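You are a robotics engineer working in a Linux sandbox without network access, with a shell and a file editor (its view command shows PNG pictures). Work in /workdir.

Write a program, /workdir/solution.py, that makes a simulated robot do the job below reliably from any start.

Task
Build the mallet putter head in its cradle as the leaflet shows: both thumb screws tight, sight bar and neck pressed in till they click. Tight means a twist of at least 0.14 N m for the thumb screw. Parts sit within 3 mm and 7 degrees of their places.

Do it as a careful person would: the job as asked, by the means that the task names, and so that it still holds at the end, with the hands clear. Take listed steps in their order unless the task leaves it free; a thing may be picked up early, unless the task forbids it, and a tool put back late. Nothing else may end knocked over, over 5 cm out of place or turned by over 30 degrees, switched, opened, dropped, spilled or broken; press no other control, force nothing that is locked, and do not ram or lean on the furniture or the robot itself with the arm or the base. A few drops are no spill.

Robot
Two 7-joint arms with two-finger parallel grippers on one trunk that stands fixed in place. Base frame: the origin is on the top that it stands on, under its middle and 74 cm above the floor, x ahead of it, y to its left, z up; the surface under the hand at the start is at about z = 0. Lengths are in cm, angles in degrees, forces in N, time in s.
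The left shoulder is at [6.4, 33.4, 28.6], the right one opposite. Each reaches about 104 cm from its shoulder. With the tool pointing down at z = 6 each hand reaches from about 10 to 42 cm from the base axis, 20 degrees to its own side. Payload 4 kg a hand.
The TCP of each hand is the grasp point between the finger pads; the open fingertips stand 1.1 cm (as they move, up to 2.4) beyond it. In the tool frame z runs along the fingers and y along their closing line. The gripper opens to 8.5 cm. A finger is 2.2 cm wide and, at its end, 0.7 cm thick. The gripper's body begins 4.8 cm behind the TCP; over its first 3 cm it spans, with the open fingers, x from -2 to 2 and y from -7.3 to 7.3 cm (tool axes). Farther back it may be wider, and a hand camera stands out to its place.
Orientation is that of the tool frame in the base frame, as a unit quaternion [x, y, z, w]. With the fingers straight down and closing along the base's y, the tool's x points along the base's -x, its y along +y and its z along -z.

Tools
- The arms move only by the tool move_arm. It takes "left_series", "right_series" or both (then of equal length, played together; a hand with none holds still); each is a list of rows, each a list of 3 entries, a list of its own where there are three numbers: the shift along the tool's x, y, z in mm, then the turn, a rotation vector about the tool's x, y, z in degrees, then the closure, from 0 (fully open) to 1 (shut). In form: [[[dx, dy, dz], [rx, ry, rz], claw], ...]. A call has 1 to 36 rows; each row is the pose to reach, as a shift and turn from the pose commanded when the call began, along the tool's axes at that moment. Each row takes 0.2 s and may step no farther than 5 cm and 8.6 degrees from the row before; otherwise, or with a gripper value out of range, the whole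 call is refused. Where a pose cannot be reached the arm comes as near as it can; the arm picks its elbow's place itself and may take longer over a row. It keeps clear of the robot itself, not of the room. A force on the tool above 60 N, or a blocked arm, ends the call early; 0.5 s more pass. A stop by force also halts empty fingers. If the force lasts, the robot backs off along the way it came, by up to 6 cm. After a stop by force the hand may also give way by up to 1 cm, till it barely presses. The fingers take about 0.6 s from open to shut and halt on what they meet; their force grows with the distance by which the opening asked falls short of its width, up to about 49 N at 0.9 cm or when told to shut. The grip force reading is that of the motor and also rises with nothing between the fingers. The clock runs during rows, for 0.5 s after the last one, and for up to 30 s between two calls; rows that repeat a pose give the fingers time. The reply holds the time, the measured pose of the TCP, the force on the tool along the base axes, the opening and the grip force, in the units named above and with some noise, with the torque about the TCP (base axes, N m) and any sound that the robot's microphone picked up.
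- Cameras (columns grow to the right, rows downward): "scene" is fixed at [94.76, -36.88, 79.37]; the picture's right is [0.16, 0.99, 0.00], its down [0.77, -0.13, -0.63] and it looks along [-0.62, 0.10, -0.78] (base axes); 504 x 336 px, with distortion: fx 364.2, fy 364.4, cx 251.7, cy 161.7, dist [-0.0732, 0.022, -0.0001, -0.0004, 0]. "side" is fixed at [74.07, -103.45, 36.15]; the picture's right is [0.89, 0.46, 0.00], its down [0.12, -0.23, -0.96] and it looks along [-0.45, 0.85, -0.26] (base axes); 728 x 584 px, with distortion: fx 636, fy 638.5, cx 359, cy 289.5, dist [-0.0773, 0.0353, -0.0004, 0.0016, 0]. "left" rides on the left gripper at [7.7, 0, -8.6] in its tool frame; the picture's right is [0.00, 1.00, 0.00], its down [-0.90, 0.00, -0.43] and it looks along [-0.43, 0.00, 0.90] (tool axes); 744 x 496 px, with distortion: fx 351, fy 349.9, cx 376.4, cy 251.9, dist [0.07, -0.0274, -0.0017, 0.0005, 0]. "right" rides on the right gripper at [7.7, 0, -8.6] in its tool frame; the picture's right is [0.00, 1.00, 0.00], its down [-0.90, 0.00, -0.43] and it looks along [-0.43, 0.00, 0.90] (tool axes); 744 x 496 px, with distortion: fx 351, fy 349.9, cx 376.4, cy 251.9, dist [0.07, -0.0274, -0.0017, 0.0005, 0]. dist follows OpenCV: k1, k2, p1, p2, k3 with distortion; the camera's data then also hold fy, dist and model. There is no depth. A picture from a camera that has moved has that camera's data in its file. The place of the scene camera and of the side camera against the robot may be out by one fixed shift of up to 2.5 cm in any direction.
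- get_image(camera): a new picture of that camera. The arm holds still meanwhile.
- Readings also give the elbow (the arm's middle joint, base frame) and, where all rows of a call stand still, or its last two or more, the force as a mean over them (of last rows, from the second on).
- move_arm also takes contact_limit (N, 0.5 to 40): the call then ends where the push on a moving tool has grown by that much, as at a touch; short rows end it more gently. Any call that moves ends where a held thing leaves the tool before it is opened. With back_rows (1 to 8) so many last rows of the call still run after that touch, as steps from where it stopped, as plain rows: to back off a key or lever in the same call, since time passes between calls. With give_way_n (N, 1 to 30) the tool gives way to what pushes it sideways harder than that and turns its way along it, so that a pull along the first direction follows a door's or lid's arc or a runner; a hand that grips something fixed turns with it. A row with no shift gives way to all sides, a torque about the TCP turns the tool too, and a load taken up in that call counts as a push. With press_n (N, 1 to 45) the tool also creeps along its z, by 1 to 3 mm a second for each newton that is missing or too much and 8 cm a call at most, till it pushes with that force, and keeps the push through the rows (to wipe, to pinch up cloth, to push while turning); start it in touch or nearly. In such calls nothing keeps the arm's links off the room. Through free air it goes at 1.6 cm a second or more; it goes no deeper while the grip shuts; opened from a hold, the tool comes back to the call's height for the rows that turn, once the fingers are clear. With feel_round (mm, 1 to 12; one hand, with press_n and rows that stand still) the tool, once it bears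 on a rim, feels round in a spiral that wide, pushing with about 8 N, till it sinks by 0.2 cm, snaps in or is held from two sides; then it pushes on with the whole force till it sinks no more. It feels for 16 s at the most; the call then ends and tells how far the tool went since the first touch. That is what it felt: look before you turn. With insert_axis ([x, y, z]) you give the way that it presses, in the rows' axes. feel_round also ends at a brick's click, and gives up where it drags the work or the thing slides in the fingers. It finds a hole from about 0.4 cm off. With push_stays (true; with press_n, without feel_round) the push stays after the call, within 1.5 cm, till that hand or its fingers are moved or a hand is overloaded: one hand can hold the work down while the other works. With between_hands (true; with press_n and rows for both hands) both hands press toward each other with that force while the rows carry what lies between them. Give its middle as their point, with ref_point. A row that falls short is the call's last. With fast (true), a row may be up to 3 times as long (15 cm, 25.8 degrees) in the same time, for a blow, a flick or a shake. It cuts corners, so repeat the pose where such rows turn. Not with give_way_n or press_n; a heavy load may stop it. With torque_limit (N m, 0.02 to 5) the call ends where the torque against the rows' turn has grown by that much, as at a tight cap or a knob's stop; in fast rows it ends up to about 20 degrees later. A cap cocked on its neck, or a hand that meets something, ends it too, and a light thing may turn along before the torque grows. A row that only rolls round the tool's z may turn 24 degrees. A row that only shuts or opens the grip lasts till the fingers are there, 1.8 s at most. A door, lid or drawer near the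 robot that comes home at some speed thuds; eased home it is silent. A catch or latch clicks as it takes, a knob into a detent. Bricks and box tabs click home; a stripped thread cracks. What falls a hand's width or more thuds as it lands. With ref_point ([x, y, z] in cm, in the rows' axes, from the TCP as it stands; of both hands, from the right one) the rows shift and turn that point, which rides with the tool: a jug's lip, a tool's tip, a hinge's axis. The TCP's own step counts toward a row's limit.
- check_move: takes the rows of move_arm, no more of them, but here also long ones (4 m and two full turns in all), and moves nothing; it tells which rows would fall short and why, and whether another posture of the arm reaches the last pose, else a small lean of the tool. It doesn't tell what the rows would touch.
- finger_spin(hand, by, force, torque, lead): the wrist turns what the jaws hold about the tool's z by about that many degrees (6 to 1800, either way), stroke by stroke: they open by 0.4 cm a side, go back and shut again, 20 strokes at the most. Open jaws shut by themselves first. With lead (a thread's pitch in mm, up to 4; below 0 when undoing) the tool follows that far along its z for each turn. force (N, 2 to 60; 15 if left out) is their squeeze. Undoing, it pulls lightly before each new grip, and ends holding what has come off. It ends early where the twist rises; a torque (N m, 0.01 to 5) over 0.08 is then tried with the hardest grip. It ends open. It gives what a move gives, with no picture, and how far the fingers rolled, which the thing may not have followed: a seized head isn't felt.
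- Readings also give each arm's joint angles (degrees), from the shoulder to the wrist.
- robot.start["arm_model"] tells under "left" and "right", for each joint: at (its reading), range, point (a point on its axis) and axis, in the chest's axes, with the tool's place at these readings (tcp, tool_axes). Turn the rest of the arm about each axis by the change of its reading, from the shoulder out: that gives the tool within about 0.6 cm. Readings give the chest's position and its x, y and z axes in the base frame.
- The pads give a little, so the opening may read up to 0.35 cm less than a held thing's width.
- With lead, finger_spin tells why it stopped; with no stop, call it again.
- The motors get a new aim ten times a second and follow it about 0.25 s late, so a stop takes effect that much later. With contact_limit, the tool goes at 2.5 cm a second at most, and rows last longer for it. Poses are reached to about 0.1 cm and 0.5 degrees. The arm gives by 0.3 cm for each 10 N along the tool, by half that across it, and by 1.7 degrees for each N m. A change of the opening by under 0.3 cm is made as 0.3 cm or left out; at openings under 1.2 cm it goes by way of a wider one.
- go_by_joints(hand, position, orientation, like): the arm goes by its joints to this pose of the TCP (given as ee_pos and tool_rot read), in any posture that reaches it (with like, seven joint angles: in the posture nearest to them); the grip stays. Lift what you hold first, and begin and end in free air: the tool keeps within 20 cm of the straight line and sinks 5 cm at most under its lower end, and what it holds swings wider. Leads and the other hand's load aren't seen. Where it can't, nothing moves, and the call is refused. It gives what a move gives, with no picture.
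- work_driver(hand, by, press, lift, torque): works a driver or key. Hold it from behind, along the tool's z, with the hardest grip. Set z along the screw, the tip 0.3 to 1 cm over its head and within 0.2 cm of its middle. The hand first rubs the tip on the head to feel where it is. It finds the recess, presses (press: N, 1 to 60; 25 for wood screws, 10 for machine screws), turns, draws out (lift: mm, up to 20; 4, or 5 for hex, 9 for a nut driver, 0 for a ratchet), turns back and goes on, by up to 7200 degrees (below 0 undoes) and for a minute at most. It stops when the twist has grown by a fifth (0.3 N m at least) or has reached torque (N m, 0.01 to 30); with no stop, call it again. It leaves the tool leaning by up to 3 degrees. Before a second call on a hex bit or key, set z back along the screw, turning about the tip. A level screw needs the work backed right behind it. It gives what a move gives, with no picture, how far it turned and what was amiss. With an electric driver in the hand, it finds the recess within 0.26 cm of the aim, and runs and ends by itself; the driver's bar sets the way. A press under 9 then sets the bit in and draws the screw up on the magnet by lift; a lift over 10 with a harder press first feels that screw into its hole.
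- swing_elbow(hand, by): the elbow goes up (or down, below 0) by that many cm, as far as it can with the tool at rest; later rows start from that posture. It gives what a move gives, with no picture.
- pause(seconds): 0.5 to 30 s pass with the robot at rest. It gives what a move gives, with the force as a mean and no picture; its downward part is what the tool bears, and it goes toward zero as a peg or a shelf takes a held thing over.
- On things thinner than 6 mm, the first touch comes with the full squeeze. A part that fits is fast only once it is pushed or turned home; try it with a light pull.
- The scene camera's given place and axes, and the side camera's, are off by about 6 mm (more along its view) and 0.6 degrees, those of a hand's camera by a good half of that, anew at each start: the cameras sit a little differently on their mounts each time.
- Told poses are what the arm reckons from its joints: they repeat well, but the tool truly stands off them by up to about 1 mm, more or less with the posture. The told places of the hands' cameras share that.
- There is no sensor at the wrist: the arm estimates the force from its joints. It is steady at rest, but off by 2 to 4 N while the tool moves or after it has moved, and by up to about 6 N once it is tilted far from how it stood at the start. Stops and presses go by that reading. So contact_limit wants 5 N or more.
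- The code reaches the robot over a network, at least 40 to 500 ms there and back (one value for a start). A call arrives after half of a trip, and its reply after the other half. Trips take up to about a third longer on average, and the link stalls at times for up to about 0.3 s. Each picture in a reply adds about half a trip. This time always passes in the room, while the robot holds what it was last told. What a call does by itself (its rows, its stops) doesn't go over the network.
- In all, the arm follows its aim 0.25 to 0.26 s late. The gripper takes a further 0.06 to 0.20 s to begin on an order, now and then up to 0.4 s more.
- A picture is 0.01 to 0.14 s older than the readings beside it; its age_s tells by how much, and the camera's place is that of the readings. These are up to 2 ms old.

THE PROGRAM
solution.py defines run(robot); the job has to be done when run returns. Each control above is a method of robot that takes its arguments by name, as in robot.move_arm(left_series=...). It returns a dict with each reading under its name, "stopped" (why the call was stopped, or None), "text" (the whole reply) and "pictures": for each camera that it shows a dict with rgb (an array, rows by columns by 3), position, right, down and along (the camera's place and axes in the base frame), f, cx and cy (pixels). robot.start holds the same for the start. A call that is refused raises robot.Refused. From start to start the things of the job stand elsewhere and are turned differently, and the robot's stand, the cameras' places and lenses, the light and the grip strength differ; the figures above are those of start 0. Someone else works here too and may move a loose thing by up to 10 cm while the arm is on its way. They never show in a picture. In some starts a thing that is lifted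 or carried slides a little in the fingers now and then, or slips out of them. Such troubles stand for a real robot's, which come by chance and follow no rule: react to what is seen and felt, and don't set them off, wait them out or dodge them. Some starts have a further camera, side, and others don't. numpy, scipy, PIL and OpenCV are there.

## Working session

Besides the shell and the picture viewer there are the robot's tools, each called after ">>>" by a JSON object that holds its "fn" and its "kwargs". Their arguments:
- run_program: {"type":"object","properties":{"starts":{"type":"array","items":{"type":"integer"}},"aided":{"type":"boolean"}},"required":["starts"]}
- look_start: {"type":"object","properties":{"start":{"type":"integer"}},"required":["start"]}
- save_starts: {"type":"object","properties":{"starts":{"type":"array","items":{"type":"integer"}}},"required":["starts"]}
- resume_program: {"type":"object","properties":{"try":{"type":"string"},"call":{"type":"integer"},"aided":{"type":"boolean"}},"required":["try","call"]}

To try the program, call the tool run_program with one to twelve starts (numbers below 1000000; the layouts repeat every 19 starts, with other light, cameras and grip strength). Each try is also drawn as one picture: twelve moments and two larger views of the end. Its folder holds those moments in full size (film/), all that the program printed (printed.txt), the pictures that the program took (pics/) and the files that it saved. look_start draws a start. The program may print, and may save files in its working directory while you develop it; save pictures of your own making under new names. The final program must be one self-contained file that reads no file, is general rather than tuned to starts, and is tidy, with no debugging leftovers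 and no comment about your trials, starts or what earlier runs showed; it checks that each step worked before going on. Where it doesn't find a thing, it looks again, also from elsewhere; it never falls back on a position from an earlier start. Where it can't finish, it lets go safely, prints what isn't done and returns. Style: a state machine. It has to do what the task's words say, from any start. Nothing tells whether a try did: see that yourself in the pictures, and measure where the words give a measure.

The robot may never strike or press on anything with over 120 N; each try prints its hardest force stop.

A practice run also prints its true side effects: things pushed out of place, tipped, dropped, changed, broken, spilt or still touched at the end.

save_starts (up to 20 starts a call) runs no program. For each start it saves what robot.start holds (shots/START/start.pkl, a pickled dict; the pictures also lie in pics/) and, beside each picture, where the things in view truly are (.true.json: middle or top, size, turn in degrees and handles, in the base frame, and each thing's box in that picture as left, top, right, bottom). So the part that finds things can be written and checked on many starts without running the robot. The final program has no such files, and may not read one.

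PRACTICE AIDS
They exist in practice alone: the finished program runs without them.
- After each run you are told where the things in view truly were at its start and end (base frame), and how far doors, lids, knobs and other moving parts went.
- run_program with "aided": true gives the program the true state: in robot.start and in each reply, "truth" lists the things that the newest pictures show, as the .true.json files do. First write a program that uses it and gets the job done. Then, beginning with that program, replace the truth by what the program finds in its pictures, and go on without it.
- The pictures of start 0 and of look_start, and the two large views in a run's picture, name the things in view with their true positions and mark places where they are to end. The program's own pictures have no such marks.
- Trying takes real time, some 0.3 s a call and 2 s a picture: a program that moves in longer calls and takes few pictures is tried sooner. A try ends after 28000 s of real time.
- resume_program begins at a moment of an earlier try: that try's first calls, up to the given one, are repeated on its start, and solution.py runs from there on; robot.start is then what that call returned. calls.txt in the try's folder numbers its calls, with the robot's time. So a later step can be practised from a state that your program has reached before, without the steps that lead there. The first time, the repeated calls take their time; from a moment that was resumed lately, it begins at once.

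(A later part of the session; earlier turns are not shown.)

```bash
cd /workdir && cat src/30_view.py
```

```text
# ------------------------------------------------------------------------------------------------
# Pictures, and measuring by edges
# ------------------------------------------------------------------------------------------------

HUES = (("green", 0, 0), ("grey", 0.13, 0.14), ("grey", 0.18, 0.07), ("grey", 0.08, 0.2),
        ("tan", 0.34, -0.15), ("tan", 0.27, -0.06), ("yellow", 0.35, -0.68), ("yellow", 0.25, -0.45),
        ("yellow", 0.12, -0.3), ("red", 0.65, 0.05), ("red", 1.2, 0.05), ("blue", -0.15, 0.58),
        ("blue", 0, 0.38))
COLOURS = {"mat": (["green"], -9, 9), "black": (["grey"], -9, 0.2), "steel": (["grey"], -9, 9),
           "white": (["grey"], -0.45, 9), "wood": (["tan"], -9, 9), "brass": (["yellow", "tan"], -9, 9),
           "red": (["red"], -9, 9), "blue": (["blue"], -9, 9), "print": (["grey", "blue"], -9, 9)}
GLOBE = unit([way for way in itertools.product((-1, 0, 1), repeat=3) if any(way)])


def sample(image, pixels):
    pixels = np.asarray(pixels, np.float32)
    count = pixels.size // 2
    grid = np.zeros((count // 1024 + 1, 1024, 2), np.float32)
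    grid.reshape(-1, 2)[:count] = pixels.reshape(-1, 2)
    values = cv2.remap(image, grid, None, cv2.INTER_LINEAR, borderMode=cv2.BORDER_REPLICATE)
    return values.reshape((-1,) + image.shape[2:])[:count].reshape(pixels.shape[:-1] + image.shape[2:])


class Lens:
    """Where a hand's camera is told to sit on the tool, and how it truly sits off that."""

    def __init__(self):
        self.mount, self.error = MOUNT, np.eye(4)


class View:
    """A picture of a hand's camera, the tool's pose as read before it, and balls round the arms."""

    def __init__(self, picture, lens, reading, opening, blinds):
        self.rgb, self.lens = np.asarray(picture["rgb"]), lens
        self.reading, self.opening, self.blinds = reading, opening, blinds
        axes = np.array([picture["right"], picture["down"], picture["along"]], float).T
        self.told = pose_of(Rotation.from_matrix(axes).as_matrix(), picture["position"])
        self.focal = np.array([picture["f"], picture.get("fy", picture["f"])], float)
        self.middle = np.array([picture["cx"], picture["cy"]], float)
        self.distortion = np.array(picture.get("dist", np.zeros(5)), float)
        self.image = cv2.GaussianBlur(self.rgb.astype(np.float32), (0, 0), 0.7)

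    def clear(self):
        """The pixels that the robot does not hide."""
        hidden = np.ones(self.rgb.shape[:2], np.uint8)
        hidden[2:-14, 2:-2] = 0
        for prism in finger_prisms(self.opening):
            self.paint(hidden, apply(self.tool, prism.corners))
        for prism in POLE.add:
            self.paint(hidden, prism.corners)
        for ball in self.blinds:
            self.paint(hidden, ball[:3] + ball[3] * GLOBE)
        return cv2.dilate(hidden, np.ones((7, 7), np.uint8)) == 0

    def colours(self):
        """Each pixel's hue and the log of its brightness, judged against the mat.  The fringes
        that blur lays round strong colours count as mat."""
        logs = np.log(cv2.GaussianBlur(self.image, (0, 0), 0.7) + 6)
        red, blue, light = logs[..., 0] - logs[..., 1], logs[..., 2] - logs[..., 1], logs[..., 1]
        green = self.clear & (red < -0.05) & (blue < 0) & (red + blue < -0.25)
        if green.sum() > 500:
            red, blue, light = (plane - np.median(plane[green]) for plane in (red, blue, light))
        else:
            red, blue, light = red + 0.14, blue + 0.2, light - np.median(light)
        nearest = np.argmin([(red - r) ** 2 + (blue - b) ** 2 for _, r, b in HUES], axis=0)
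        strength = np.hypot(red, blue)
        nearest[strength < 0.45 * cv2.dilate(strength * (strength > 0.6), np.ones((9, 9), np.uint8))] = 0
        return nearest.astype(np.uint8), light

    def coloured(self, colour):
        hues, darkest, lightest = COLOURS[colour]
        nearest, light = self.colours
        return np.array([name in hues for name, _, _ in HUES])[nearest] & (light > darkest) & (light < lightest)

    @property
    def tool(self):
        return self.told @ inverse(self.lens.mount)

    @property
    def pose(self):
        return self.told @ self.lens.error

    @property
    def eye(self):
        return self.pose[:3, 3]

    def project(self, points):
        local = apply(inverse(self.pose), points)
        plane = np.clip(local[..., :2] / np.maximum(local[..., 2:], 0.5), -1.5, 1.5)
        x, y = plane[..., 0], plane[..., 1]
        square = np.minimum(x * x + y * y, 2.2)
        k1, k2, p1, p2, k3 = self.distortion
        gain = 1 + square * (k1 + square * (k2 + square * k3))
        bent = np.stack([x * gain + 2 * p1 * x * y + p2 * (square + 2 * x * x),
                         y * gain + p1 * (square + 2 * y * y) + 2 * p2 * x * y], -1)
        return np.where(local[..., 2:] > 0.5, bent * self.focal + self.middle, -1000.0)

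    def rays(self, pixels):
        plane = (np.asarray(pixels, float).reshape(-1, 1, 2) - self.middle) / self.focal
        plane = cv2.undistortPoints(plane, np.eye(3), self.distortion)[:, 0]
        return unit(np.c_[plane, np.ones(len(plane))] @ self.pose[:3, :3].T)

    def on_plane(self, pixels, height):
        rays = self.rays(pixels)
        return self.eye + rays * ((height - self.eye[2]) / np.minimum(rays[:, 2], -0.05))[:, None]

    def scale(self, point):
        """Pixels to the cm at a point."""
        return self.focal[0] / max(apply(inverse(self.pose), point)[2], 1.0)

    def shows(self, pixels):
        column, row = np.moveaxis(np.rint(pixels).astype(int), -1, 0)
        rows, columns = self.clear.shape
        return self.clear[np.clip(row, 0, rows - 1), np.clip(column, 0, columns - 1)]

    def paint(self, mask, corners, value=1):
        """Fills in the picture of a convex body."""
        corners = corners[apply(inverse(self.pose), corners)[:, 2] > 0.5]
        if len(corners) > 16:
            pixels = self.project(corners)
        elif len(corners) > 2:
            shares = np.linspace(0, 1, 5)[:, None, None, None]
            pixels = self.project(shares * corners + (1 - shares) * corners[:, None]).reshape(-1, 2)
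        else:
            return
        hull = cv2.convexHull(np.rint(pixels * 16).astype(np.int32))
        cv2.fillConvexPoly(mask, hull, value, shift=4)

    def silhouette(self, solid, pose):
        mask = np.zeros(self.rgb.shape[:2], np.uint8)
        for prism in solid.add:
            self.paint(mask, apply(pose, prism.corners))
        for prism in solid.cut:
            if not prism.low:
                self.paint(mask, apply(pose, prism.corners[len(prism.outline):]), 0)
        return mask

    def model_edges(self, solid, pose, others=()):
        """The edges that should show: points of the solid, their pixels, and normals there."""
        points, tangents = solid.visible_edges(apply(inverse(pose), self.eye))
        world = apply(pose, points)
        pixels = self.project(world)
        along = self.project(world + 0.02 * tangents @ pose[:3, :3].T) - pixels
        seen = pixels[:, 1] < len(self.rgb) - 4 if solid is PADS else self.shows(pixels)
        seen &= np.linalg.norm(along, axis=1) > 0.05
        for other in others:
            if seen.any():
                back = inverse(other.pose)
                seen[seen] = ~other.solid.hides(apply(back, world[seen]), apply(back, self.eye))
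        along = unit(along[seen])
        return points[seen], pixels[seen], np.c_[along[:, 1], -along[:, 0]]

    def find_edges(self, pixels, normals, reach):
        """The offset to the likeliest edge along each normal, and the strength of that edge."""
        steps = np.arange(-reach - 1.5, reach + 1.51, 0.5)
        line = pixels[:, None] + steps[:, None] * normals[:, None]
        along = normals[:, None, ::-1] * (-1.2, 1.2)
        profile = sum(sample(self.image, line + side * along) for side in (-1, 0, 1)) / 3
        change = profile[:, 2:] - profile[:, :-2]
        grey = change.mean(-1, keepdims=True)
        slope = np.linalg.norm(grey + 2.5 * (change - grey), axis=-1)
        slope /= np.sqrt(profile[:, 1:-1].mean((1, 2))[:, None] / 100 + 0.15)
        left, middle, right = slope[:, :-2], slope[:, 1:-1], slope[:, 2:]
        offsets = steps[2:-2]
        merit = np.where((middle >= left) & (middle > right), middle / (middle + 25), 0)
        best = np.argmax(merit * np.exp(-0.7 * (offsets / reach) ** 2), axis=1)
        rows = np.arange(len(pixels))
        left, middle, right = left[rows, best], middle[rows, best], right[rows, best]
        fine = 0.25 * (right - left) / np.maximum(2 * middle - left - right, 1e-6)
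        return offsets[best] + np.clip(fine, -0.25, 0.25), np.where(merit[rows, best] > 0, middle, 0)


def edge_trust(strength):
    return np.clip((strength - 3) / 12, 0, 1)


def fit_edges(things, views, spread, reaches, others=(), axes=np.eye(3), lens=None):
    """Moves the things as one body till their edges lie on those of the pictures, and gives for
    each point on these edges how well it then agrees, from 0 to 1.

    spread: how far they may be off along and about the axes.  reaches: how far (pixels) edges are
    sought in each round.  others: things that may hide them.  With a lens, its error is found as
    well, from the things and from the pads of the open hand.
    """
    stiffness = 1 / np.r_[spread, [0.4] * 3 + [0.5] * 3 if lens else [1e-6] * 6] ** 2
    moved = np.zeros(12)
    for reach in reaches:
        found = []
        for view, thing in itertools.product(views, things + [None] * bool(lens)):
            points, pixels, normals = view.model_edges(PADS, view.tool) if thing is None else view.model_edges(
                thing.solid, thing.pose, [other for other in (*things, *others) if other is not thing])
            if len(points) > 3:
                offsets, strength = view.find_edges(pixels, normals, reach)
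                found.append((view, thing, points, pixels + offsets[:, None] * normals, normals,
                              edge_trust(strength)))
        if not found:
            return np.zeros(1)
        trust = np.concatenate([entry[-1] for entry in found])
        for width in (0.6 * reach, 0.4 * reach, 0.25 * reach):
            centre = things[0].centre if things else np.zeros(3)
            rows, gaps = [], []
            for view, thing, points, targets, normals, _ in found:
                world, camera = apply(thing.pose if thing else view.tool, points), view.pose
                local = apply(inverse(camera), world)
                slope = normals * view.focal / local[:, 2:]
                slope = np.c_[slope, -(slope * local[:, :2]).sum(1) / local[:, 2]]
                push = slope @ camera[:3, :3].T * bool(thing)
                rows.append(np.c_[push @ axes, np.radians(cross(world - centre, push)) @ axes,
                                  -slope, -np.radians(cross(local, slope))])
                gaps.append(((targets - view.project(world)) * normals).sum(1))
            rows, gaps = np.vstack(rows), np.concatenate(gaps)
            weights = trust / (1 + (gaps / width) ** 2) ** 2 / (2 * width) ** 2
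            step = np.linalg.solve(rows.T @ (rows * weights[:, None]) + np.diag(stiffness),
                                   rows.T @ (weights * gaps) - stiffness * moved)
            moved += step
            motion = shift(*centre + axes @ step[:3]) @ turn(*axes @ step[3:6]) @ shift(*-centre)
            for thing in things:
                thing.pose = motion @ thing.pose
            if lens:
                lens.error = lens.error @ shift(*step[6:9]) @ turn(*step[9:])
    return trust / (1 + gaps ** 4)


def reaches_for(error, scale):
    """Rounds of an edge fit that may start so many cm off, at so many pixels to the cm."""
    return np.r_[np.geomspace(max(error * scale, 3), 2, 4), 2]


def climb(rate, low, high, scatter):
    """The numbers between low and high that rate best, by a random search that narrows down."""
    generator = np.random.default_rng(0)
    guesses = generator.uniform(low, high, (6000, len(low)))
    for share in (1.0, 0.5, 0.25):
        best = guesses[np.argsort(-rate(guesses))[:60]]
        guesses = np.repeat(best, 25, 0) + share * generator.normal(0, scatter, (1500, len(low)))
    return guesses[np.argmax(rate(guesses))]


def calibrate_by_pads(views):
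    """Finds the error of a lens from where it shows the pads of the open hand."""
    view, lens = views[0], views[0].lens
    lens.mount, lens.error = mean_pose([inverse(each.reading) @ each.told for each in views]), np.eye(4)
    grey = cv2.GaussianBlur(np.log(np.mean([each.image for each in views], (0, 3)) + 6), (0, 0), 1.5)
    slopes = np.dstack(np.gradient(grey)[::-1])
    points, _, normals = view.model_edges(PADS, view.tool)

    def rate(offsets):
        pixels = view.project(apply(view.tool, points) - (offsets @ view.told[:3, :3].T)[:, None])
        return np.sqrt(np.abs((sample(slopes, pixels) * normals).sum(-1))).sum(-1)

    lens.error = shift(*climb(rate, (-1, -1, -1.5), (1, 1, 1.5), (0.06, 0.06, 0.12)))
    fit_edges([], views, [1] * 6, (5, 3, 2, 2), lens=lens)
```

```bash
cd /workdir && cat src/40_find.py
```

```text
# ------------------------------------------------------------------------------------------------
# The scene: what stands where
# ------------------------------------------------------------------------------------------------

WORK_DEPTH = 38.0
CELL = 0.35
TABLE = np.stack(np.meshgrid(np.arange(-12, 82, CELL), np.arange(-72, 62, CELL)), -1)
NECK_BERTHS = [flat(*BLOCK_SOCKET, 0.2, yaw) for yaw in (0, 90, 180, 270)]
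BERTHS = {INSERT: [shift(*BLOCK_SLOT, 0.2)],
          NECK: [berth @ shift(z=0.6) @ turn(*lean) @ shift(z=-0.6)
                 for berth in NECK_BERTHS for lean in ((0, 0), (5, 0), (4, 4))],
          SCREW: [shift(*place, 0.3) for place in BLOCK_HOLES]}


def lifted(points, heights):
    return np.concatenate([points, np.broadcast_to(heights, points.shape[:-1])[..., None]], -1)


def sharpest(views, point, count):
    """The views that show a point largest."""
    views = [view for view in views if view.shows(view.project(point))]
    return sorted(views, key=lambda view: np.linalg.norm(view.eye - point))[:count]


def blobs(image, size):
    return cv2.GaussianBlur(image, (0, 0), size) - cv2.GaussianBlur(image, (0, 0), 2 * size)


class Scene:
    """The things on the table, as far as they are known.  phantoms: those that were not there
    when they were looked at again."""

    def __init__(self):
        self.things, self.phantoms = [], []
        self.table = np.zeros(TABLE.shape[:2], bool)
        self.mat = np.zeros(TABLE.shape[:2], np.float32)

    def all(self, kind):
        return [thing for thing in self.things if thing.kind is kind]

    def first(self, kind):
        return next(iter(self.all(kind)), None)

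    def missing(self):
        return [kind for kind, count in STOCK.items() if len(self.all(kind)) < count]

    def wanted(self, kind):
        """How many of the kind are still to be seen clearly."""
        return STOCK[kind] - sum(thing.seated or thing.score > CLEAR for thing in self.all(kind))

    def loose(self):
        return [thing for thing in self.things if thing.kind.pinches and not thing.seated]

    def refutes(self, reading):
        """Whether a dim reading is no better than one there that has proved false."""
        return any(phantom.kind is reading.kind and np.linalg.norm(phantom.centre - reading.centre) < 2
                   and reading.score < CLEAR and reading.scale < 1.1 * phantom.scale
                   for phantom in self.phantoms)

    def around(self, thing, reach):
        return [other for other in self.things if other is not thing and other.kind is not LEAFLET
                and np.linalg.norm(other.centre - thing.centre)
                < other.solid.radius + thing.solid.radius + reach]

    def depth(self, points):
        """How far points are behind the cradle, towards the wall."""
        cradle = self.first(CRADLE)
        return apply(inverse(cradle.pose), points)[..., 1] if cradle else np.zeros(points.shape[:-1])

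    def height(self, places, kind):
        """How high the things that could carry one of this kind stand at the places (x, y)."""
        heights = np.zeros(places.shape[:-1])
        carriers = CARRIERS[:CARRIERS.index(kind) if kind in CARRIERS else None]
        for thing in self.things:
            if thing.seated or thing.kind in carriers and not thing.held:
                near = np.linalg.norm(places - thing.centre[:2], axis=-1) < thing.solid.radius
                if near.any():
                    back = inverse(thing.pose)
                    starts = apply(back, lifted(places[near], 20.0))
                    drop = thing.solid.hit(starts, np.tile(-back[:3, 2], (len(starts), 1)))
                    heights[near] = np.maximum(heights[near], 20 - drop)
        return heights

    def gap(self, balls, ignore=()):
        """For each set of balls (pose, ball, 4), the least gap to the table and what is on it.
        Gaps over 2 count as 2; tall things and the wall behind the leaflet get a margin."""
        centres, radii = balls[..., :3].reshape(-1, 3), balls[..., 3].reshape(-1)
        gaps = np.minimum(centres[:, 2] - radii, 2.0)
        solids = [(thing.solid, thing.pose, 1.5 if thing.kind is LEAFLET else 0.0)
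                  for thing in self.things if thing not in ignore]
        for solid, pose, margin in solids + [(POLE, np.eye(4), 0.7)]:
            corners = apply(pose, solid.corners)
            near = np.flatnonzero(centres[:, 2] - radii < corners[:, 2].max() + 2 + margin)
            for axis in (0, 1):
                reach = radii[near] + 2 + margin
                near = near[(centres[near, axis] + reach > corners[:, axis].min())
                            & (centres[near, axis] - reach < corners[:, axis].max())]
            if len(near):
                distance = solid.distance(apply(inverse(pose), centres[near]))
                gaps[near] = np.minimum(gaps[near], distance - radii[near] - margin)
        gaps = np.minimum(gaps, WORK_DEPTH - self.depth(centres) - radii)
        return gaps.reshape(balls.shape[:2]).min(1)

    def note_mat(self, views):
        """Keeps track of the cells where the bare mat shows.  The table is convex, and reaches as
        far as its mat has been seen."""
        votes = sum(sample(np.where(view.coloured("mat"), 1, -1).astype(np.float32) * view.clear,
                           view.project(lifted(TABLE, 0.0))) for view in views)
        self.mat = np.where(np.abs(votes) > 0.5, 0.6 * self.mat + votes, self.mat)
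        cells = cv2.erode((votes > 0.5).astype(np.uint8), np.ones((7, 7), np.uint8)) | self.table
        if cells.any():
            self.table = cv2.fillConvexPoly(cells, cv2.convexHull(cv2.findNonZero(cells)), 1) > 0

    def room(self, but):
        """For each cell of the table, how far it is to anything but that thing and the bare mat."""
        def fill(prisms, pose, value):
            for prism in prisms:
                outline = (apply(pose, prism.corners)[:, :2] - TABLE[0, 0]) / CELL
                cv2.fillConvexPoly(bare, cv2.convexHull(np.rint(outline).astype(np.int32)), value)

        bare = cv2.medianBlur((self.table & (self.mat >= 0)).astype(np.uint8), 5)
        fill([rod(but.solid.radius + 1, 0, 1)], shift(*but.centre), 1)
        fill(POLE.add[:2], np.eye(4), 0)
        for thing in self.things:
            if thing is not but:
                fill(thing.solid.add, thing.pose, 0)
        return CELL * cv2.distanceTransform(bare, cv2.DIST_L2, 5)

    def evidence(self, view, colour, but=None):
        """For each pixel 1 if it has the colour, -1 if it has another, and 0 if that tells
        nothing.  What known things show of themselves never counts for the colour."""
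        plain = np.where(view.coloured(colour), 1, -1).astype(np.float32)
        evidence = plain.copy()
        for thing in sorted(self.things, key=lambda thing: CARRIERS.index(thing.kind) if thing.kind in CARRIERS else 9):
            cover = view.silhouette(thing.solid, thing.pose)
            if thing is but or not cover.any():
                continue
            area = cv2.dilate(cover, np.ones((5, 5), np.uint8)) > 0
            own = area & view.coloured(thing.kind.colour)
            if thing.kind is CRADLE:
                top = view.silhouette(Solid(CRADLE.solid.add[:1]), thing.pose) > 0
                grey, light = view.coloured("steel"), view.colours[1]
                evidence[area & grey & ~top] = 0
                evidence[top & grey & (light < np.median(light[cover > 0]) + 0.45)] = -1
            elif thing.kind is BODY:
                evidence[own & (plain > 0)] = 0
            elif thing.kind in CARRIERS:
                evidence[cover > 0] = plain[cover > 0]
                evidence[own] = -1
            else:
                evidence[area if thing.kind is LEAFLET else own] = 0
        return evidence * view.clear


class Search:
    """Looks for things of one kind in some views; but: a known thing that is sought anew."""

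    def __init__(self, scene, kind, views, but=None):
        self.scene, self.kind, self.views, self.but = scene, kind, views, but
        self.evidence = {view: scene.evidence(view, kind.colour, but) for view in views}

    def places(self):
        """Where there is about the right amount of the kind's colour, likeliest first."""
        kind = self.kind
        points = lifted(TABLE, self.scene.height(TABLE, kind) + kind.size[2].clip(0, 2) * 0.6)
        total, weights = np.zeros(TABLE.shape[:2]), np.full(TABLE.shape[:2], 1e-9)
        for view, evidence in self.evidence.items():
            values = sample(evidence, view.project(points))
            weight = np.abs(values) * (40 / np.linalg.norm(points - view.eye, axis=-1)) ** 4
            total, weights = total + weight * (values > 0), weights + weight
        size = max(0.4 * kind.solid.radius, 0.7) / CELL
        footprint = np.zeros((101, 101), np.float32)
        for prism in kind.solid.add:
            outline = apply(kind.rests[0], prism.corners)[:, :2] / CELL + 50
            cv2.fillConvexPoly(footprint, cv2.convexHull(np.rint(outline).astype(np.int32)), 1)
        response = blobs((total / weights).astype(np.float32), size) / blobs(footprint, size).max()
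        peaks = response >= cv2.dilate(response, np.ones((2 * int(size) + 1,) * 2, np.uint8))
        peaks &= (response > 0.25) & (weights > 0.1) & self.scene.table & (self.scene.depth(points) < 28)
        return TABLE[peaks][np.argsort(np.abs(np.log(response[peaks])))]

    def outlines(self, place, count):
        """The resting poses near a place whose outlines match the colour best."""
        kind, cell = self.kind, self.kind.solid.radius / 13
        offsets = cell * np.stack(np.meshgrid(*[np.arange(-31, 32)] * 2), -1)
        levels = np.unique(self.scene.height(place + offsets[22:41:9, 22:41:9], kind).round(1))
        views, matches = sharpest(self.views, np.r_[place, 1.0], 2), []
        for level, rest in itertools.product(levels[-3:] if views else (), kind.rests):
            height = level + apply(rest, kind.solid.centre)[2]
            patches = [sample(self.evidence[view], view.project(lifted(place + offsets, height)))
                       for view in views]
            for yaw in kind.yaws(rest, 12):
                pose, total = flat(*place, level, yaw) @ rest, 0
                for view, patch in zip(views, patches):
                    inside = np.zeros((45, 45), np.uint8)
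                    for prism in kind.solid.add:
                        rays = apply(pose, prism.corners) - view.eye
                        shadow = view.eye + rays * (height - view.eye[2]) / rays[:, 2:]
                        outline = np.rint(16 * ((shadow[:, :2] - place) / cell + 22)).astype(np.int32)
                        cv2.fillConvexPoly(inside, cv2.convexHull(outline), 1, shift=4)
                    ring = cv2.dilate(inside, np.ones((5, 5), np.uint8)) - inside
                    template = (inside / inside.sum() - ring / ring.sum()).astype(np.float32)
                    total = total + cv2.matchTemplate(patch, template, cv2.TM_CCORR) / len(views) / 2
                _, score, _, best = cv2.minMaxLoc(total)
                matches.append((score, shift(*cell * (np.array(best) - 9)) @ pose))
        matches.sort(key=lambda match: -match[0])
        chosen = []
        for score, pose in matches:
            if score > max(0.3, matches[0][0] - 0.15) and len(chosen) < count:
                if all(kind.mismatch(pose, other)[1] > 25 or abs(pose[2, 3] - other[2, 3]) > 0.5
                       for other in chosen):
                    chosen.append(pose)
        return chosen

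    def leaning(self, pose):
        """The pose, lowered on to whatever is under it so that its middle comes lowest."""
        centre = apply(pose, self.kind.solid.centre)
        points = apply(pose, self.kind.balls[:, :3]) - centre
        ground = self.scene.height(centre[:2] + 0.9 * points[:, :2], self.kind)
        height, slope_x, slope_y = linprog(
            [1, 0, 0], -np.c_[np.ones(len(points)), points[:, :2]], points[:, 2] - ground,
            bounds=[(0, None), (-0.7, 0.7), (-0.7, 0.7)]).x
        lean = swung(shift(*centre[:2], height), 2, (-slope_x, -slope_y, 1))
        return lean @ shift(*-centre) @ pose

    def grounded(self, pose, eye):
        """The pose, moved along the line of sight till it touches what is under it."""
        centre, points = apply(pose, self.kind.solid.centre), apply(pose, self.kind.balls[:, :3])
        ground = self.scene.height(0.1 * centre[:2] + 0.9 * points[:, :2], self.kind)
        return shift(*(centre - eye) * (points[:, 2] - ground).min() / (eye - centre)[2]) @ pose

    def agreement(self, pose, views, others):
        """How well the colour fills the outline of the thing at this pose, and ends there."""
        inner, outer = [], []
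        for view in views:
            pixels = view.project(apply(pose, self.kind.solid.corners))
            low, high = pixels.min(0), pixels.max(0)
            step = max((high - low).max() / 40, 1.0)
            grid = np.stack(np.meshgrid(*[np.arange(a - 4 * step, b + 4 * step, step)
                                          for a, b in zip(low, high)]), -1)
            rays = view.rays(grid)
            depths = [thing.solid.hit(apply(inverse(thing.pose), view.eye[None]),
                                           rays @ thing.pose[:3, :3]).reshape(grid.shape[:2])
                      for thing in [Thing(self.kind, pose)] + others]
            inside = np.isfinite(depths[0]) & (depths[0] <= np.min(depths, axis=0) + 0.1)
            near = cv2.dilate(inside.astype(np.uint8), np.ones((7, 7), np.uint8)) > 0
            values = sample(self.evidence[view], grid)
            inner.append(values[inside])
            outer.append(values[near & np.isinf(depths[0])])
        inner, outer = np.concatenate(inner), np.concatenate(outer)
        return (inner.sum() / (0.7 * np.abs(inner).sum() + 0.3 * len(inner) + 1)
                - outer.sum() / (0.7 * np.abs(outer).sum() + 0.3 * len(outer) + 1)) / 2

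    def measure(self, pose, spread, error):
        """The thing near a pose that may be off by so many cm, fitted to the edges and rated."""
        thing = Thing(self.kind, pose, spread)
        views = sharpest(self.views, thing.centre, 3)
        if views:
            others = [other for other in self.scene.around(thing, 0.5) if other is not self.but]
            thing.scale = views[0].scale(thing.centre)
            thing.matches = fit_edges([thing], views, spread, reaches_for(error, thing.scale), others)
            if spread is LOOSE:
                thing.pose = self.grounded(thing.pose, views[0].eye)
                thing.matches = fit_edges([thing], views, (0.5, 0.5, 0.04, 3, 3, 5), (3, 2, 2), others)
            thing.colour = self.agreement(thing.pose, views, others)
        return thing

    def in_berths(self, place=None):
        """Readings of the holes of the parts block that are meant for the kind, or of those near a place."""
        block = self.scene.first(BLOCK)
        poses = [block.pose @ berth for berth in BERTHS.get(self.kind, ())] if block else []
        return [self.measure(pose, SHAKY if self.kind is NECK else FIRM, 0.4) for pose in poses
                if place is None or np.linalg.norm(pose[:2, 3] - place) < self.kind.solid.radius]

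    def examine(self, place):
        """The best reading of what lies at a place."""
        kind, error = self.kind, 0.25 + 0.09 * self.kind.solid.radius
        found = [self.measure(pose, FIRM, error) for pose in self.outlines(place, 5)]
        found.sort(key=lambda thing: -thing.merit)
        best = max(found[:1] + self.in_berths(place) + [Thing(kind, shift(*place))], key=lambda thing: thing.merit)
        if kind.pinches and found:
            starts = [pose for pose in (self.leaning(thing.pose) for thing in found[:2])
                      if all(kind.mismatch(pose, thing.pose)[1] > 6 for thing in found[:2])]
            for pose in starts + [best.pose] * (kind in (CROWN, BAR)):
                thing = self.measure(pose, LOOSE, error)
                if thing.merit > best.merit + (0.02 if kind is CROWN else 0.04):
                    best = thing
        return best

    def candidates(self, wanted):
        """Readings of the likely places, till enough of them are beyond doubt."""
        found = self.in_berths()
        for place in self.places()[:wanted + 8]:
            sure = [thing for thing in found if thing.score > SURE]
            if len(sure) >= wanted:
                break
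            if not any(np.linalg.norm(thing.centre[:2] - place) < self.kind.solid.radius for thing in sure):
                found.append(self.examine(place))
        return [thing for thing in found if thing.score > LIKELY]


def find_things(scene, views):
    """Adds to the scene the missing things that the views show, large ones first.  A thing that
    has been seen only dimly gives way to a better find."""
    scene.note_mat(views)
    groups = [[kind] for kind in CARRIERS] + [[kind for kind in STOCK if kind not in CARRIERS]]
    for kinds in groups:
        found = [thing for kind in kinds if scene.wanted(kind)
                 for thing in Search(scene, kind, views).candidates(scene.wanted(kind))]
        added = []
        for thing in sorted(found, key=lambda thing: -thing.score - 0.01 * thing.solid.radius):
            if scene.refutes(thing) or any(thing.overlaps(other) for other in added + scene.all(thing.kind)):
                continue
            if thing.kind not in scene.missing():
                weakest = min(scene.all(thing.kind), key=lambda other: other.score + other.seated)
                if weakest.seated or weakest.score > min(CLEAR, thing.score - 0.05):
                    continue
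                scene.things.remove(weakest)
            added.append(thing)
            scene.things.append(thing)
        if kinds == [CRADLE]:
            if CRADLE in scene.missing():
                return
            if not scene.first(LEAFLET):
                scene.things.append(find_leaflet(scene, views))


def review_things(scene, views, point):
    """Measures anew the loose things round a point, and forgets those that are not there."""
    view = views[-1]
    for thing in sorted(scene.things, key=lambda thing: -thing.solid.radius):
        shown = view.shows(view.project(apply(thing.pose, thing.kind.balls[:, :3]))).mean()
        if (thing.seated or thing.held or thing.kind is LEAFLET or shown < 0.7
                or not view.shows(view.project(thing.centre))
                or np.linalg.norm(thing.centre - point) > 15 + thing.solid.radius):
            continue
        search = Search(scene, thing.kind, views, thing)
        fresh = search.measure(thing.pose, thing.spread, 0.4)
        if fresh.score < SURE or fresh.scale > 1.25 * thing.scale:
            fresh = max(fresh, search.examine(thing.centre[:2]), key=lambda reading: reading.merit)
        if fresh.score < LIKELY:
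            scene.things.remove(thing)
            scene.phantoms.append(thing)
        elif fresh.scale > 0.8 * thing.scale or np.linalg.norm(fresh.centre - thing.centre) > 0.5:
            thing.adopt(fresh)


class Imprint:
    """The edges of a thing just where one picture shows them; it stands in for the thing's solid."""

    def __init__(self, thing, view, centre):
        points, pixels, normals = view.model_edges(thing.solid, thing.pose)
        offsets, strength = view.find_edges(pixels, normals, 2.5)
        depths = np.linalg.norm(apply(thing.pose, points) - view.eye, axis=1)[:, None]
        pixels, plain = pixels + offsets[:, None] * normals, edge_trust(strength) > 0.3
        here, beside = (apply(inverse(thing.pose), view.eye + depths * view.rays(at))[plain]
                        for at in (pixels, pixels + normals[:, ::-1] * (-1, 1)))
        self.points, self.tangents, self.centre = here, unit(beside - here), centre

    def visible_edges(self, _):
        return self.points, self.tangents


class Hold:
    """A part in the fingers.  pose: the part's in the tool frame."""

    def __init__(self, kind, pose, view):
        """view: a picture taken as the jaws have just shut."""
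        self.kind, self.pads = kind, shift(z=tip_reach(view.opening) - 0.4)
        part = self.fit(kind.solid, pose, view, (0.15, 0.03, 0.04, 1, 2, 1))
        self.pose = inverse(view.tool) @ part.pose
        self.imprint = Imprint(part, view, (inverse(self.pose) @ self.pads)[:3, 3])

    def fit(self, solid, pose, view, spread):
        part = Thing(self.kind, view.tool @ pose)
        part.solid = solid
        reaches = reaches_for(0.2, view.scale(part.centre))
        part.matches = fit_edges([part], [view], spread, reaches, axes=view.tool[:3, :3])
        return part

    def follow(self, view):
        """Finds out from a later picture whether the part has slid between the pads, and how."""
        starts = [self.pads @ shift(*-drop * view.tool[2, :3] * (1, 0, 1)) @ turn(y=angle)
                  @ inverse(self.pads) @ self.pose for drop in (0, 0.3, 0.6) for angle in (-9, 0, 9)]
        firm = self.fit(self.imprint, self.pose, view, (0.02, 0.02, 0.02, 0.3, 0.3, 0.3))
        slid = max((self.fit(self.imprint, start, view, (0.12, 0.02, 0.25, 1, 5, 1)) for start in starts),
                   key=lambda part: part.edges)
        if slid.edges > firm.edges + 0.05:
            self.pose = inverse(view.tool) @ slid.pose


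def find_leaflet(scene, views):
    """The leaflet stands behind the cradle: print within the rim of its front, and none without."""
    front = shift(y=-9.65) @ turn(x=-27.6)
    along, up = np.linspace(-20, 20, 15), np.linspace(1, 22, 6)
    inside = apply(front, [(x, 0, 0.8) for x in along] + [(x, 0, z) for x in (-20.2, 20.2) for z in up])
    outside = np.vstack([[(x, -10.8, 0) for x in along],
                         apply(front, [(x, 0, z) for x in (-22, 22) for z in up])])
    points, signs = np.vstack([inside, outside]), np.repeat([1, -1], len(inside))
    maps = [(view, scene.evidence(view, "print")) for view in views]
    cradle = scene.first(CRADLE).pose

    def rate(guesses):
        world = carried([cradle @ flat(x, y, 0, yaw) for x, y, yaw in guesses], np.c_[points, signs])
        return sum(sample(evidence, view.project(world[..., :3])) @ signs for view, evidence in maps)

    x, y, yaw = climb(rate, (-30, 15, -30), (30, 40, 30), (3, 0.8, 2))
    return Thing(LEAFLET, cradle @ flat(x, y, 0, yaw))
```

```bash
cd /workdir && cat src/50_arm.py src/55_scene.py
```

```text
# ------------------------------------------------------------------------------------------------
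# Arms
# ------------------------------------------------------------------------------------------------

ROW_SHIFT, ROW_TURN = 4.2, 7.6


def line(start, goal, step=ROW_SHIFT):
    """Poses from start (left out) straight to goal, a row apart."""
    distance, angle = difference(start, goal)
    count = int(max(distance / step, angle / ROW_TURN)) + 1
    return [between(start, goal, k / count) for k in range(1, count + 1)]


def raised(pose, by):
    return shift(z=by) @ pose


class Chain:
    """The kinematics of an arm."""

    def __init__(self, start, side):
        model = start["arm_model"][side]
        chest = pose_of(np.array(start["chest axes"], float).T, start["chest position"])
        self.at, self.range = np.array(model["at"], float), np.array(model["range"], float)
        self.tool = chest @ pose_of(Rotation.from_matrix(np.array(model["tool_axes"]).T).as_matrix(),
                                    model["tcp"])
        points, axes = apply(chest, model["point"]), unit(np.array(model["axis"]) @ chest[:3, :3].T)
        self.base = np.array([points[0, 0], points[0, 1], 0.0])
        self.shoulder = np.array([points[0, 0], points[0, 1], points[1, 2]])
        self.lines = np.stack([np.c_[points, np.ones(7)], np.c_[axes, np.zeros(7)]], -1)
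        self.twists = np.zeros((7, 4, 4))
        self.twists[:, :3, :3] = cross(np.eye(3)[None], axes[:, None])
        self.twists[:, :3, 3] = cross(points, axes)
        self.squares = self.twists @ self.twists

    def forward(self, joints):
        """The pose of the tool, and a point and the axis of each joint."""
        angles = np.radians(joints - self.at)[:, None, None]
        frames = np.eye(4) + np.sin(angles) * self.twists + (1 - np.cos(angles)) * self.squares
        for k in range(1, 7):
            frames[k] = frames[k - 1] @ frames[k]
        lines = frames @ self.lines
        return frames[6] @ self.tool, lines[:, :3, 0], lines[:, :3, 1]

    def follow(self, joints, poses):
        """The joint angles along the poses, each reached by the least motion, as the arm does it.
        None if a pose is out of reach or a joint comes near its limit."""
        margin = np.array([5, 5, 5, 2.5, 6, 4, 6])
        low = np.minimum(self.range[:, 0] + margin, joints - 0.3)
        high = np.maximum(self.range[:, 1] - margin, joints + 0.3)
        track = []
        tool, points, axes = self.forward(joints)
        for pose in poses:
            for _ in range(12):
                error = np.concatenate([
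                    pose[:3, 3] - tool[:3, 3],
                    30 * np.radians(rotation_vector(pose[:3, :3] @ tool[:3, :3].T))])
                if error @ error < 0.02:
                    break
                slopes = np.concatenate([cross(axes, tool[:3, 3] - points), 30 * axes], 1)
                step = np.degrees(slopes @ np.linalg.solve(slopes.T @ slopes + np.eye(6), error))
                joints = joints + step * min(1, 10 / np.abs(step).max())
                tool, points, axes = self.forward(joints)
            else:
                return None
            if (joints < low).any() or (joints > high).any():
                return None
            track.append(joints)
        return track

    def link_balls(self, joints):
        """Balls that cover the base and the upper arm (the first 13), and the forearm."""
        points = self.forward(joints)[1]
        stations = ((self.base, self.shoulder, (4.9, 4.9, 4.9, 5.0, 5.6, 6.6)),
                    (self.shoulder, points[3], (7.2, 6.6, 5.6, 5.2, 5.2, 5.8, 6.6)),
                    (points[3], points[5], (6.6, 5.6, 5.0, 4.6, 4.8, 5.2)))
        return np.vstack([np.c_[np.linspace(a, b, len(radii)), radii] for a, b, radii in stations])

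    def to_polar(self, tool):
        """Radius and azimuth of the wrist, height of the TCP, the tool's lean (two) and roll."""
        x, y, _ = apply(tool, (0, 0, -WRIST)) - self.base
        azimuth = np.degrees(np.arctan2(y, x))
        local = turn(z=-azimuth) @ tool
        plumb = swung(local, 2, -UP)
        lean = rotation_vector(local[:3, :3] @ plumb[:3, :3].T)
        return np.array([np.hypot(x, y), azimuth, tool[2, 3], lean[0], lean[1], yaw_of(plumb)])

    def from_polar(self, polar):
        radius, azimuth, height, lean_x, lean_y, roll = polar
        tool = (shift(*self.base) @ turn(z=azimuth) @ shift(radius) @ turn(lean_x, lean_y)
                @ turn(z=roll) @ turn(x=180) @ shift(z=WRIST))
        tool[2, 3] = height
        return tool

    def sweep(self, start, goal, winding=0, bow=0.0):
        """Poses from start to goal round the arm's base, bowed in or out on the way."""
        start = self.to_polar(start)
        change = self.to_polar(goal) - start + (0, 0, 0, 0, 0, winding)

        def at(share):
            bowed = bow * np.sin(np.pi * share)
            return self.from_polar(start + share * change + (bowed, 0, 0, 0, 0, 0))

        marks = [at(k / 8) for k in range(9)]
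        rates = np.array([difference(a, b) for a, b in zip(marks, marks[1:])])
        count = int(8 * (rates / (ROW_SHIFT, ROW_TURN)).max()) + 1
        return [at(k / count) for k in range(1, count)] + [goal]

    def strain(self, tools):
        """How awkward tool poses are with the elbow up; inf where they are out of reach."""
        offset = tools[:, :3, 3] - WRIST * tools[:, :3, 2] - self.shoulder
        span = np.linalg.norm(offset, axis=1)
        along = offset / span[:, None]
        above = unit(UP - along * along[:, 2:])
        cosine = np.clip((31.4 ** 2 + span ** 2 - 42.1 ** 2) / (2 * 31.4 * span), -1, 1)[:, None]
        forearm = cosine * along - np.sqrt(1 - cosine ** 2) * above
        bend = np.degrees(np.arccos(np.clip((forearm * tools[:, :3, 2]).sum(1), -1, 1)))
        inwards = -(unit(offset[:, :2]) * unit(tools[:, :2, 0])).sum(1)
        strain = (np.clip(31 - span, 0, None) / 4 + np.clip(span - 65, 0, None) / 5
                  + np.clip(bend - 95, 0, None) / 10 + 3 * np.clip(inwards - 0.6, 0, None))
        return np.where((span > 25.3) & (span < 72.3) & (bend < 113), strain, np.inf)


class Arm:
    """An arm with its hand and camera.  Both arms share the newest readings."""

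    def __init__(self, robot, side, readings):
        self.robot, self.side, self.readings = robot, side, readings
        self.chain, self.lens = Chain(robot.start, side), Lens()
        self.asked = FULL_OPENING
        self.parked, self.parking, self.parked_balls = False, None, None
        self.open_views, self.sounds = [], ""

    def read(self, name):
        return np.array(self.readings[self.side + "_" + name], float)

    @property
    def tool(self):
        return pose_of(Rotation.from_quat(self.read("tool_rot")).as_matrix(), self.read("ee_pos"))

    @property
    def joints(self):
        return self.read("joint angles")

    @property
    def opening(self):
        return float(np.clip(self.read("opening"), 0, FULL_OPENING))

    def balls(self, joints=None):
        """Balls that cover the arm and its hand, as it stands or at other joint angles."""
        joints = self.joints if joints is None else joints
        hand = carried(self.chain.forward(joints)[0], hand_balls(FULL_OPENING))[0]
        return np.vstack([self.chain.link_balls(joints), hand[hand[:, 3] > 0]])

    def call(self, control, **arguments):
        try:
            reply = getattr(self.robot, control)(**arguments)
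        except self.robot.Refused as refusal:
            return {"stopped": f"refused: {refusal}", "text": ""}
        self.readings.update(reply)
        self.sounds += str(reply.get("heard") or "")
        return reply

    def rows(self, poses):
        back, claw = inverse(self.tool), float(1 - self.asked / FULL_OPENING)
        return [[(10 * step[:3, 3]).tolist(), rotation_vector(step[:3, :3]).tolist(), claw]
                for step in (back @ pose for pose in poses)]

    def move(self, poses, **options):
        """Runs through the poses; gives why the arm stopped early, or None."""
        poses = list(poses)
        while poses:
            start = self.tool
            poses[:1] = line(start, poses[0], 4.9)
            count = next((k for k, pose in enumerate(poses)
                          if k == 36 or difference(start, pose)[1] > 125), len(poses))
            series = {self.side + "_series": self.rows(poses[:count])}
            stopped = self.call("move_arm", **series, **options)["stopped"]
            if stopped:
                return stopped
            poses = poses[count:]
        return None

    def settle(self, pose, tolerance=0.02):
        """Takes out what is left between the measured pose and the wanted one."""
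        for _ in range(3):
            distance, angle = difference(self.tool, pose)
            if distance < tolerance and angle < 10 * tolerance:
                break
            self.move([pose])

    def set_opening(self, opening):
        self.asked = float(np.clip(opening, 0, FULL_OPENING))
        self.move([self.tool])

    def raise_elbow(self):
        """Swings the elbow back over the line from the shoulder to the wrist, if it has strayed."""
        points = self.chain.forward(self.joints)[1] - self.chain.shoulder
        if abs(points[3] @ unit(cross(UP, points[5]))) > 9:
            self.call("swing_elbow", hand=self.side, by=30)

    def can_reach(self, poses):
        """Asks the robot, which also knows how near it may come to itself."""
        poses = poses[::-(len(poses) // 36 + 1)][::-1]
        return "fall short" not in self.call("check_move", **{self.side + "_series": self.rows(poses)})["text"]

    def view(self, picture, other):
        blinds = np.vstack([self.chain.link_balls(self.joints)[:13], other.balls()])
        return View(picture, self.lens, self.tool, self.opening, blinds)

    def look(self, other):
        return self.view(self.robot.get_image(camera=self.side)["pictures"][self.side], other)


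# ------------------------------------------------------------------------------------------------
# Keeping clear of things
# ------------------------------------------------------------------------------------------------

def ball_gap(balls, others):
    """The least gap between balls (pose, ball, 4) and others (the same, or one set for all)."""
    others = others.reshape((-1,) + others.shape[-2:])
    squares = ((balls[..., :3] ** 2).sum(-1)[:, :, None] + (others[..., :3] ** 2).sum(-1)[:, None]
               - 2 * balls[..., :3] @ others[..., :3].transpose(0, 2, 1))
    gaps = np.sqrt(np.maximum(squares, 0)) - balls[:, :, None, 3] - others[:, None, :, 3]
    return gaps.min((1, 2))


class Router:
    """Finds ways for an arm while the other one stands still."""

    def __init__(self, scene, arm, other_balls):
        self.scene, self.chain, self.other_balls = scene, arm.chain, other_balls

    def gaps(self, track, poses, balls, ignore):
        """At each pose, the gap round the hand (given as balls) and the gap round the arm."""
        hand = carried(poses, balls)
        links = np.array([self.chain.link_balls(joints) for joints in track])
        arm = np.min([self.scene.gap(links[:, 7:], ignore),
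                      ball_gap(np.concatenate([hand, links[:, 6:]], 1), self.other_balls) - 0.5,
                      ball_gap(hand, links[:, :13])], axis=0)
        return self.scene.gap(hand, ignore), arm

    def straight(self, joints, poses, ignore=()):
        """The joint angles at the end of a short way close to the work, or None."""
        track = self.chain.follow(joints, poses)
        if track is None or self.gaps(track, poses, HAND_BALLS, ignore)[1].min() < 0:
            return None
        return track[-1]

    def route(self, joints, start, goal, balls, ignore=(), floor=0.0):
        """A way through free air and the joint angles at its end, or None.  The balls cover the
        hand and its load; between the ends they keep above the floor."""
        lows = [(lambda at: (at[0, :, 2] - at[0, :, 3]).min())(carried(pose, balls))
                for pose in (start, goal)]
        roll = self.chain.to_polar(goal)[5] - self.chain.to_polar(start)[5]
        windings = [0] if abs(roll) < 100 else [0, -360 * np.sign(roll)]
        shapes = ((0, 0), (5, 0), (0, -10), (11, 0), (5, 8), (11, -14), (31, 0), (31, -15))
        for (height, bow), winding in itertools.product(shapes, windings):
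            top, end = (raised(pose, max(max(height, floor) - low, 0))
                        for pose, low in zip((start, goal), lows))
            poses = line(start, top) + self.chain.sweep(top, end, winding, bow) + line(end, goal)
            poses = [b for a, b in zip([start] + poses, poses) if not np.allclose(a, b)] or [goal]
            hand = self.scene.gap(carried([start] + poses, balls), ignore)
            if hand[1:].min() < min(1.0, hand[0] - 0.1, max(hand[-1] - 0.1, 0.2)):
                continue
            track = self.chain.follow(joints, poses)
            if track is not None:
                arm = self.gaps([joints] + track, [start] + poses, balls, ignore)[1]
                if arm[1:].min() >= min(0.0, arm[0] - 0.1) and arm[-1] >= 0:
                    return poses, track[-1]
        return None
```

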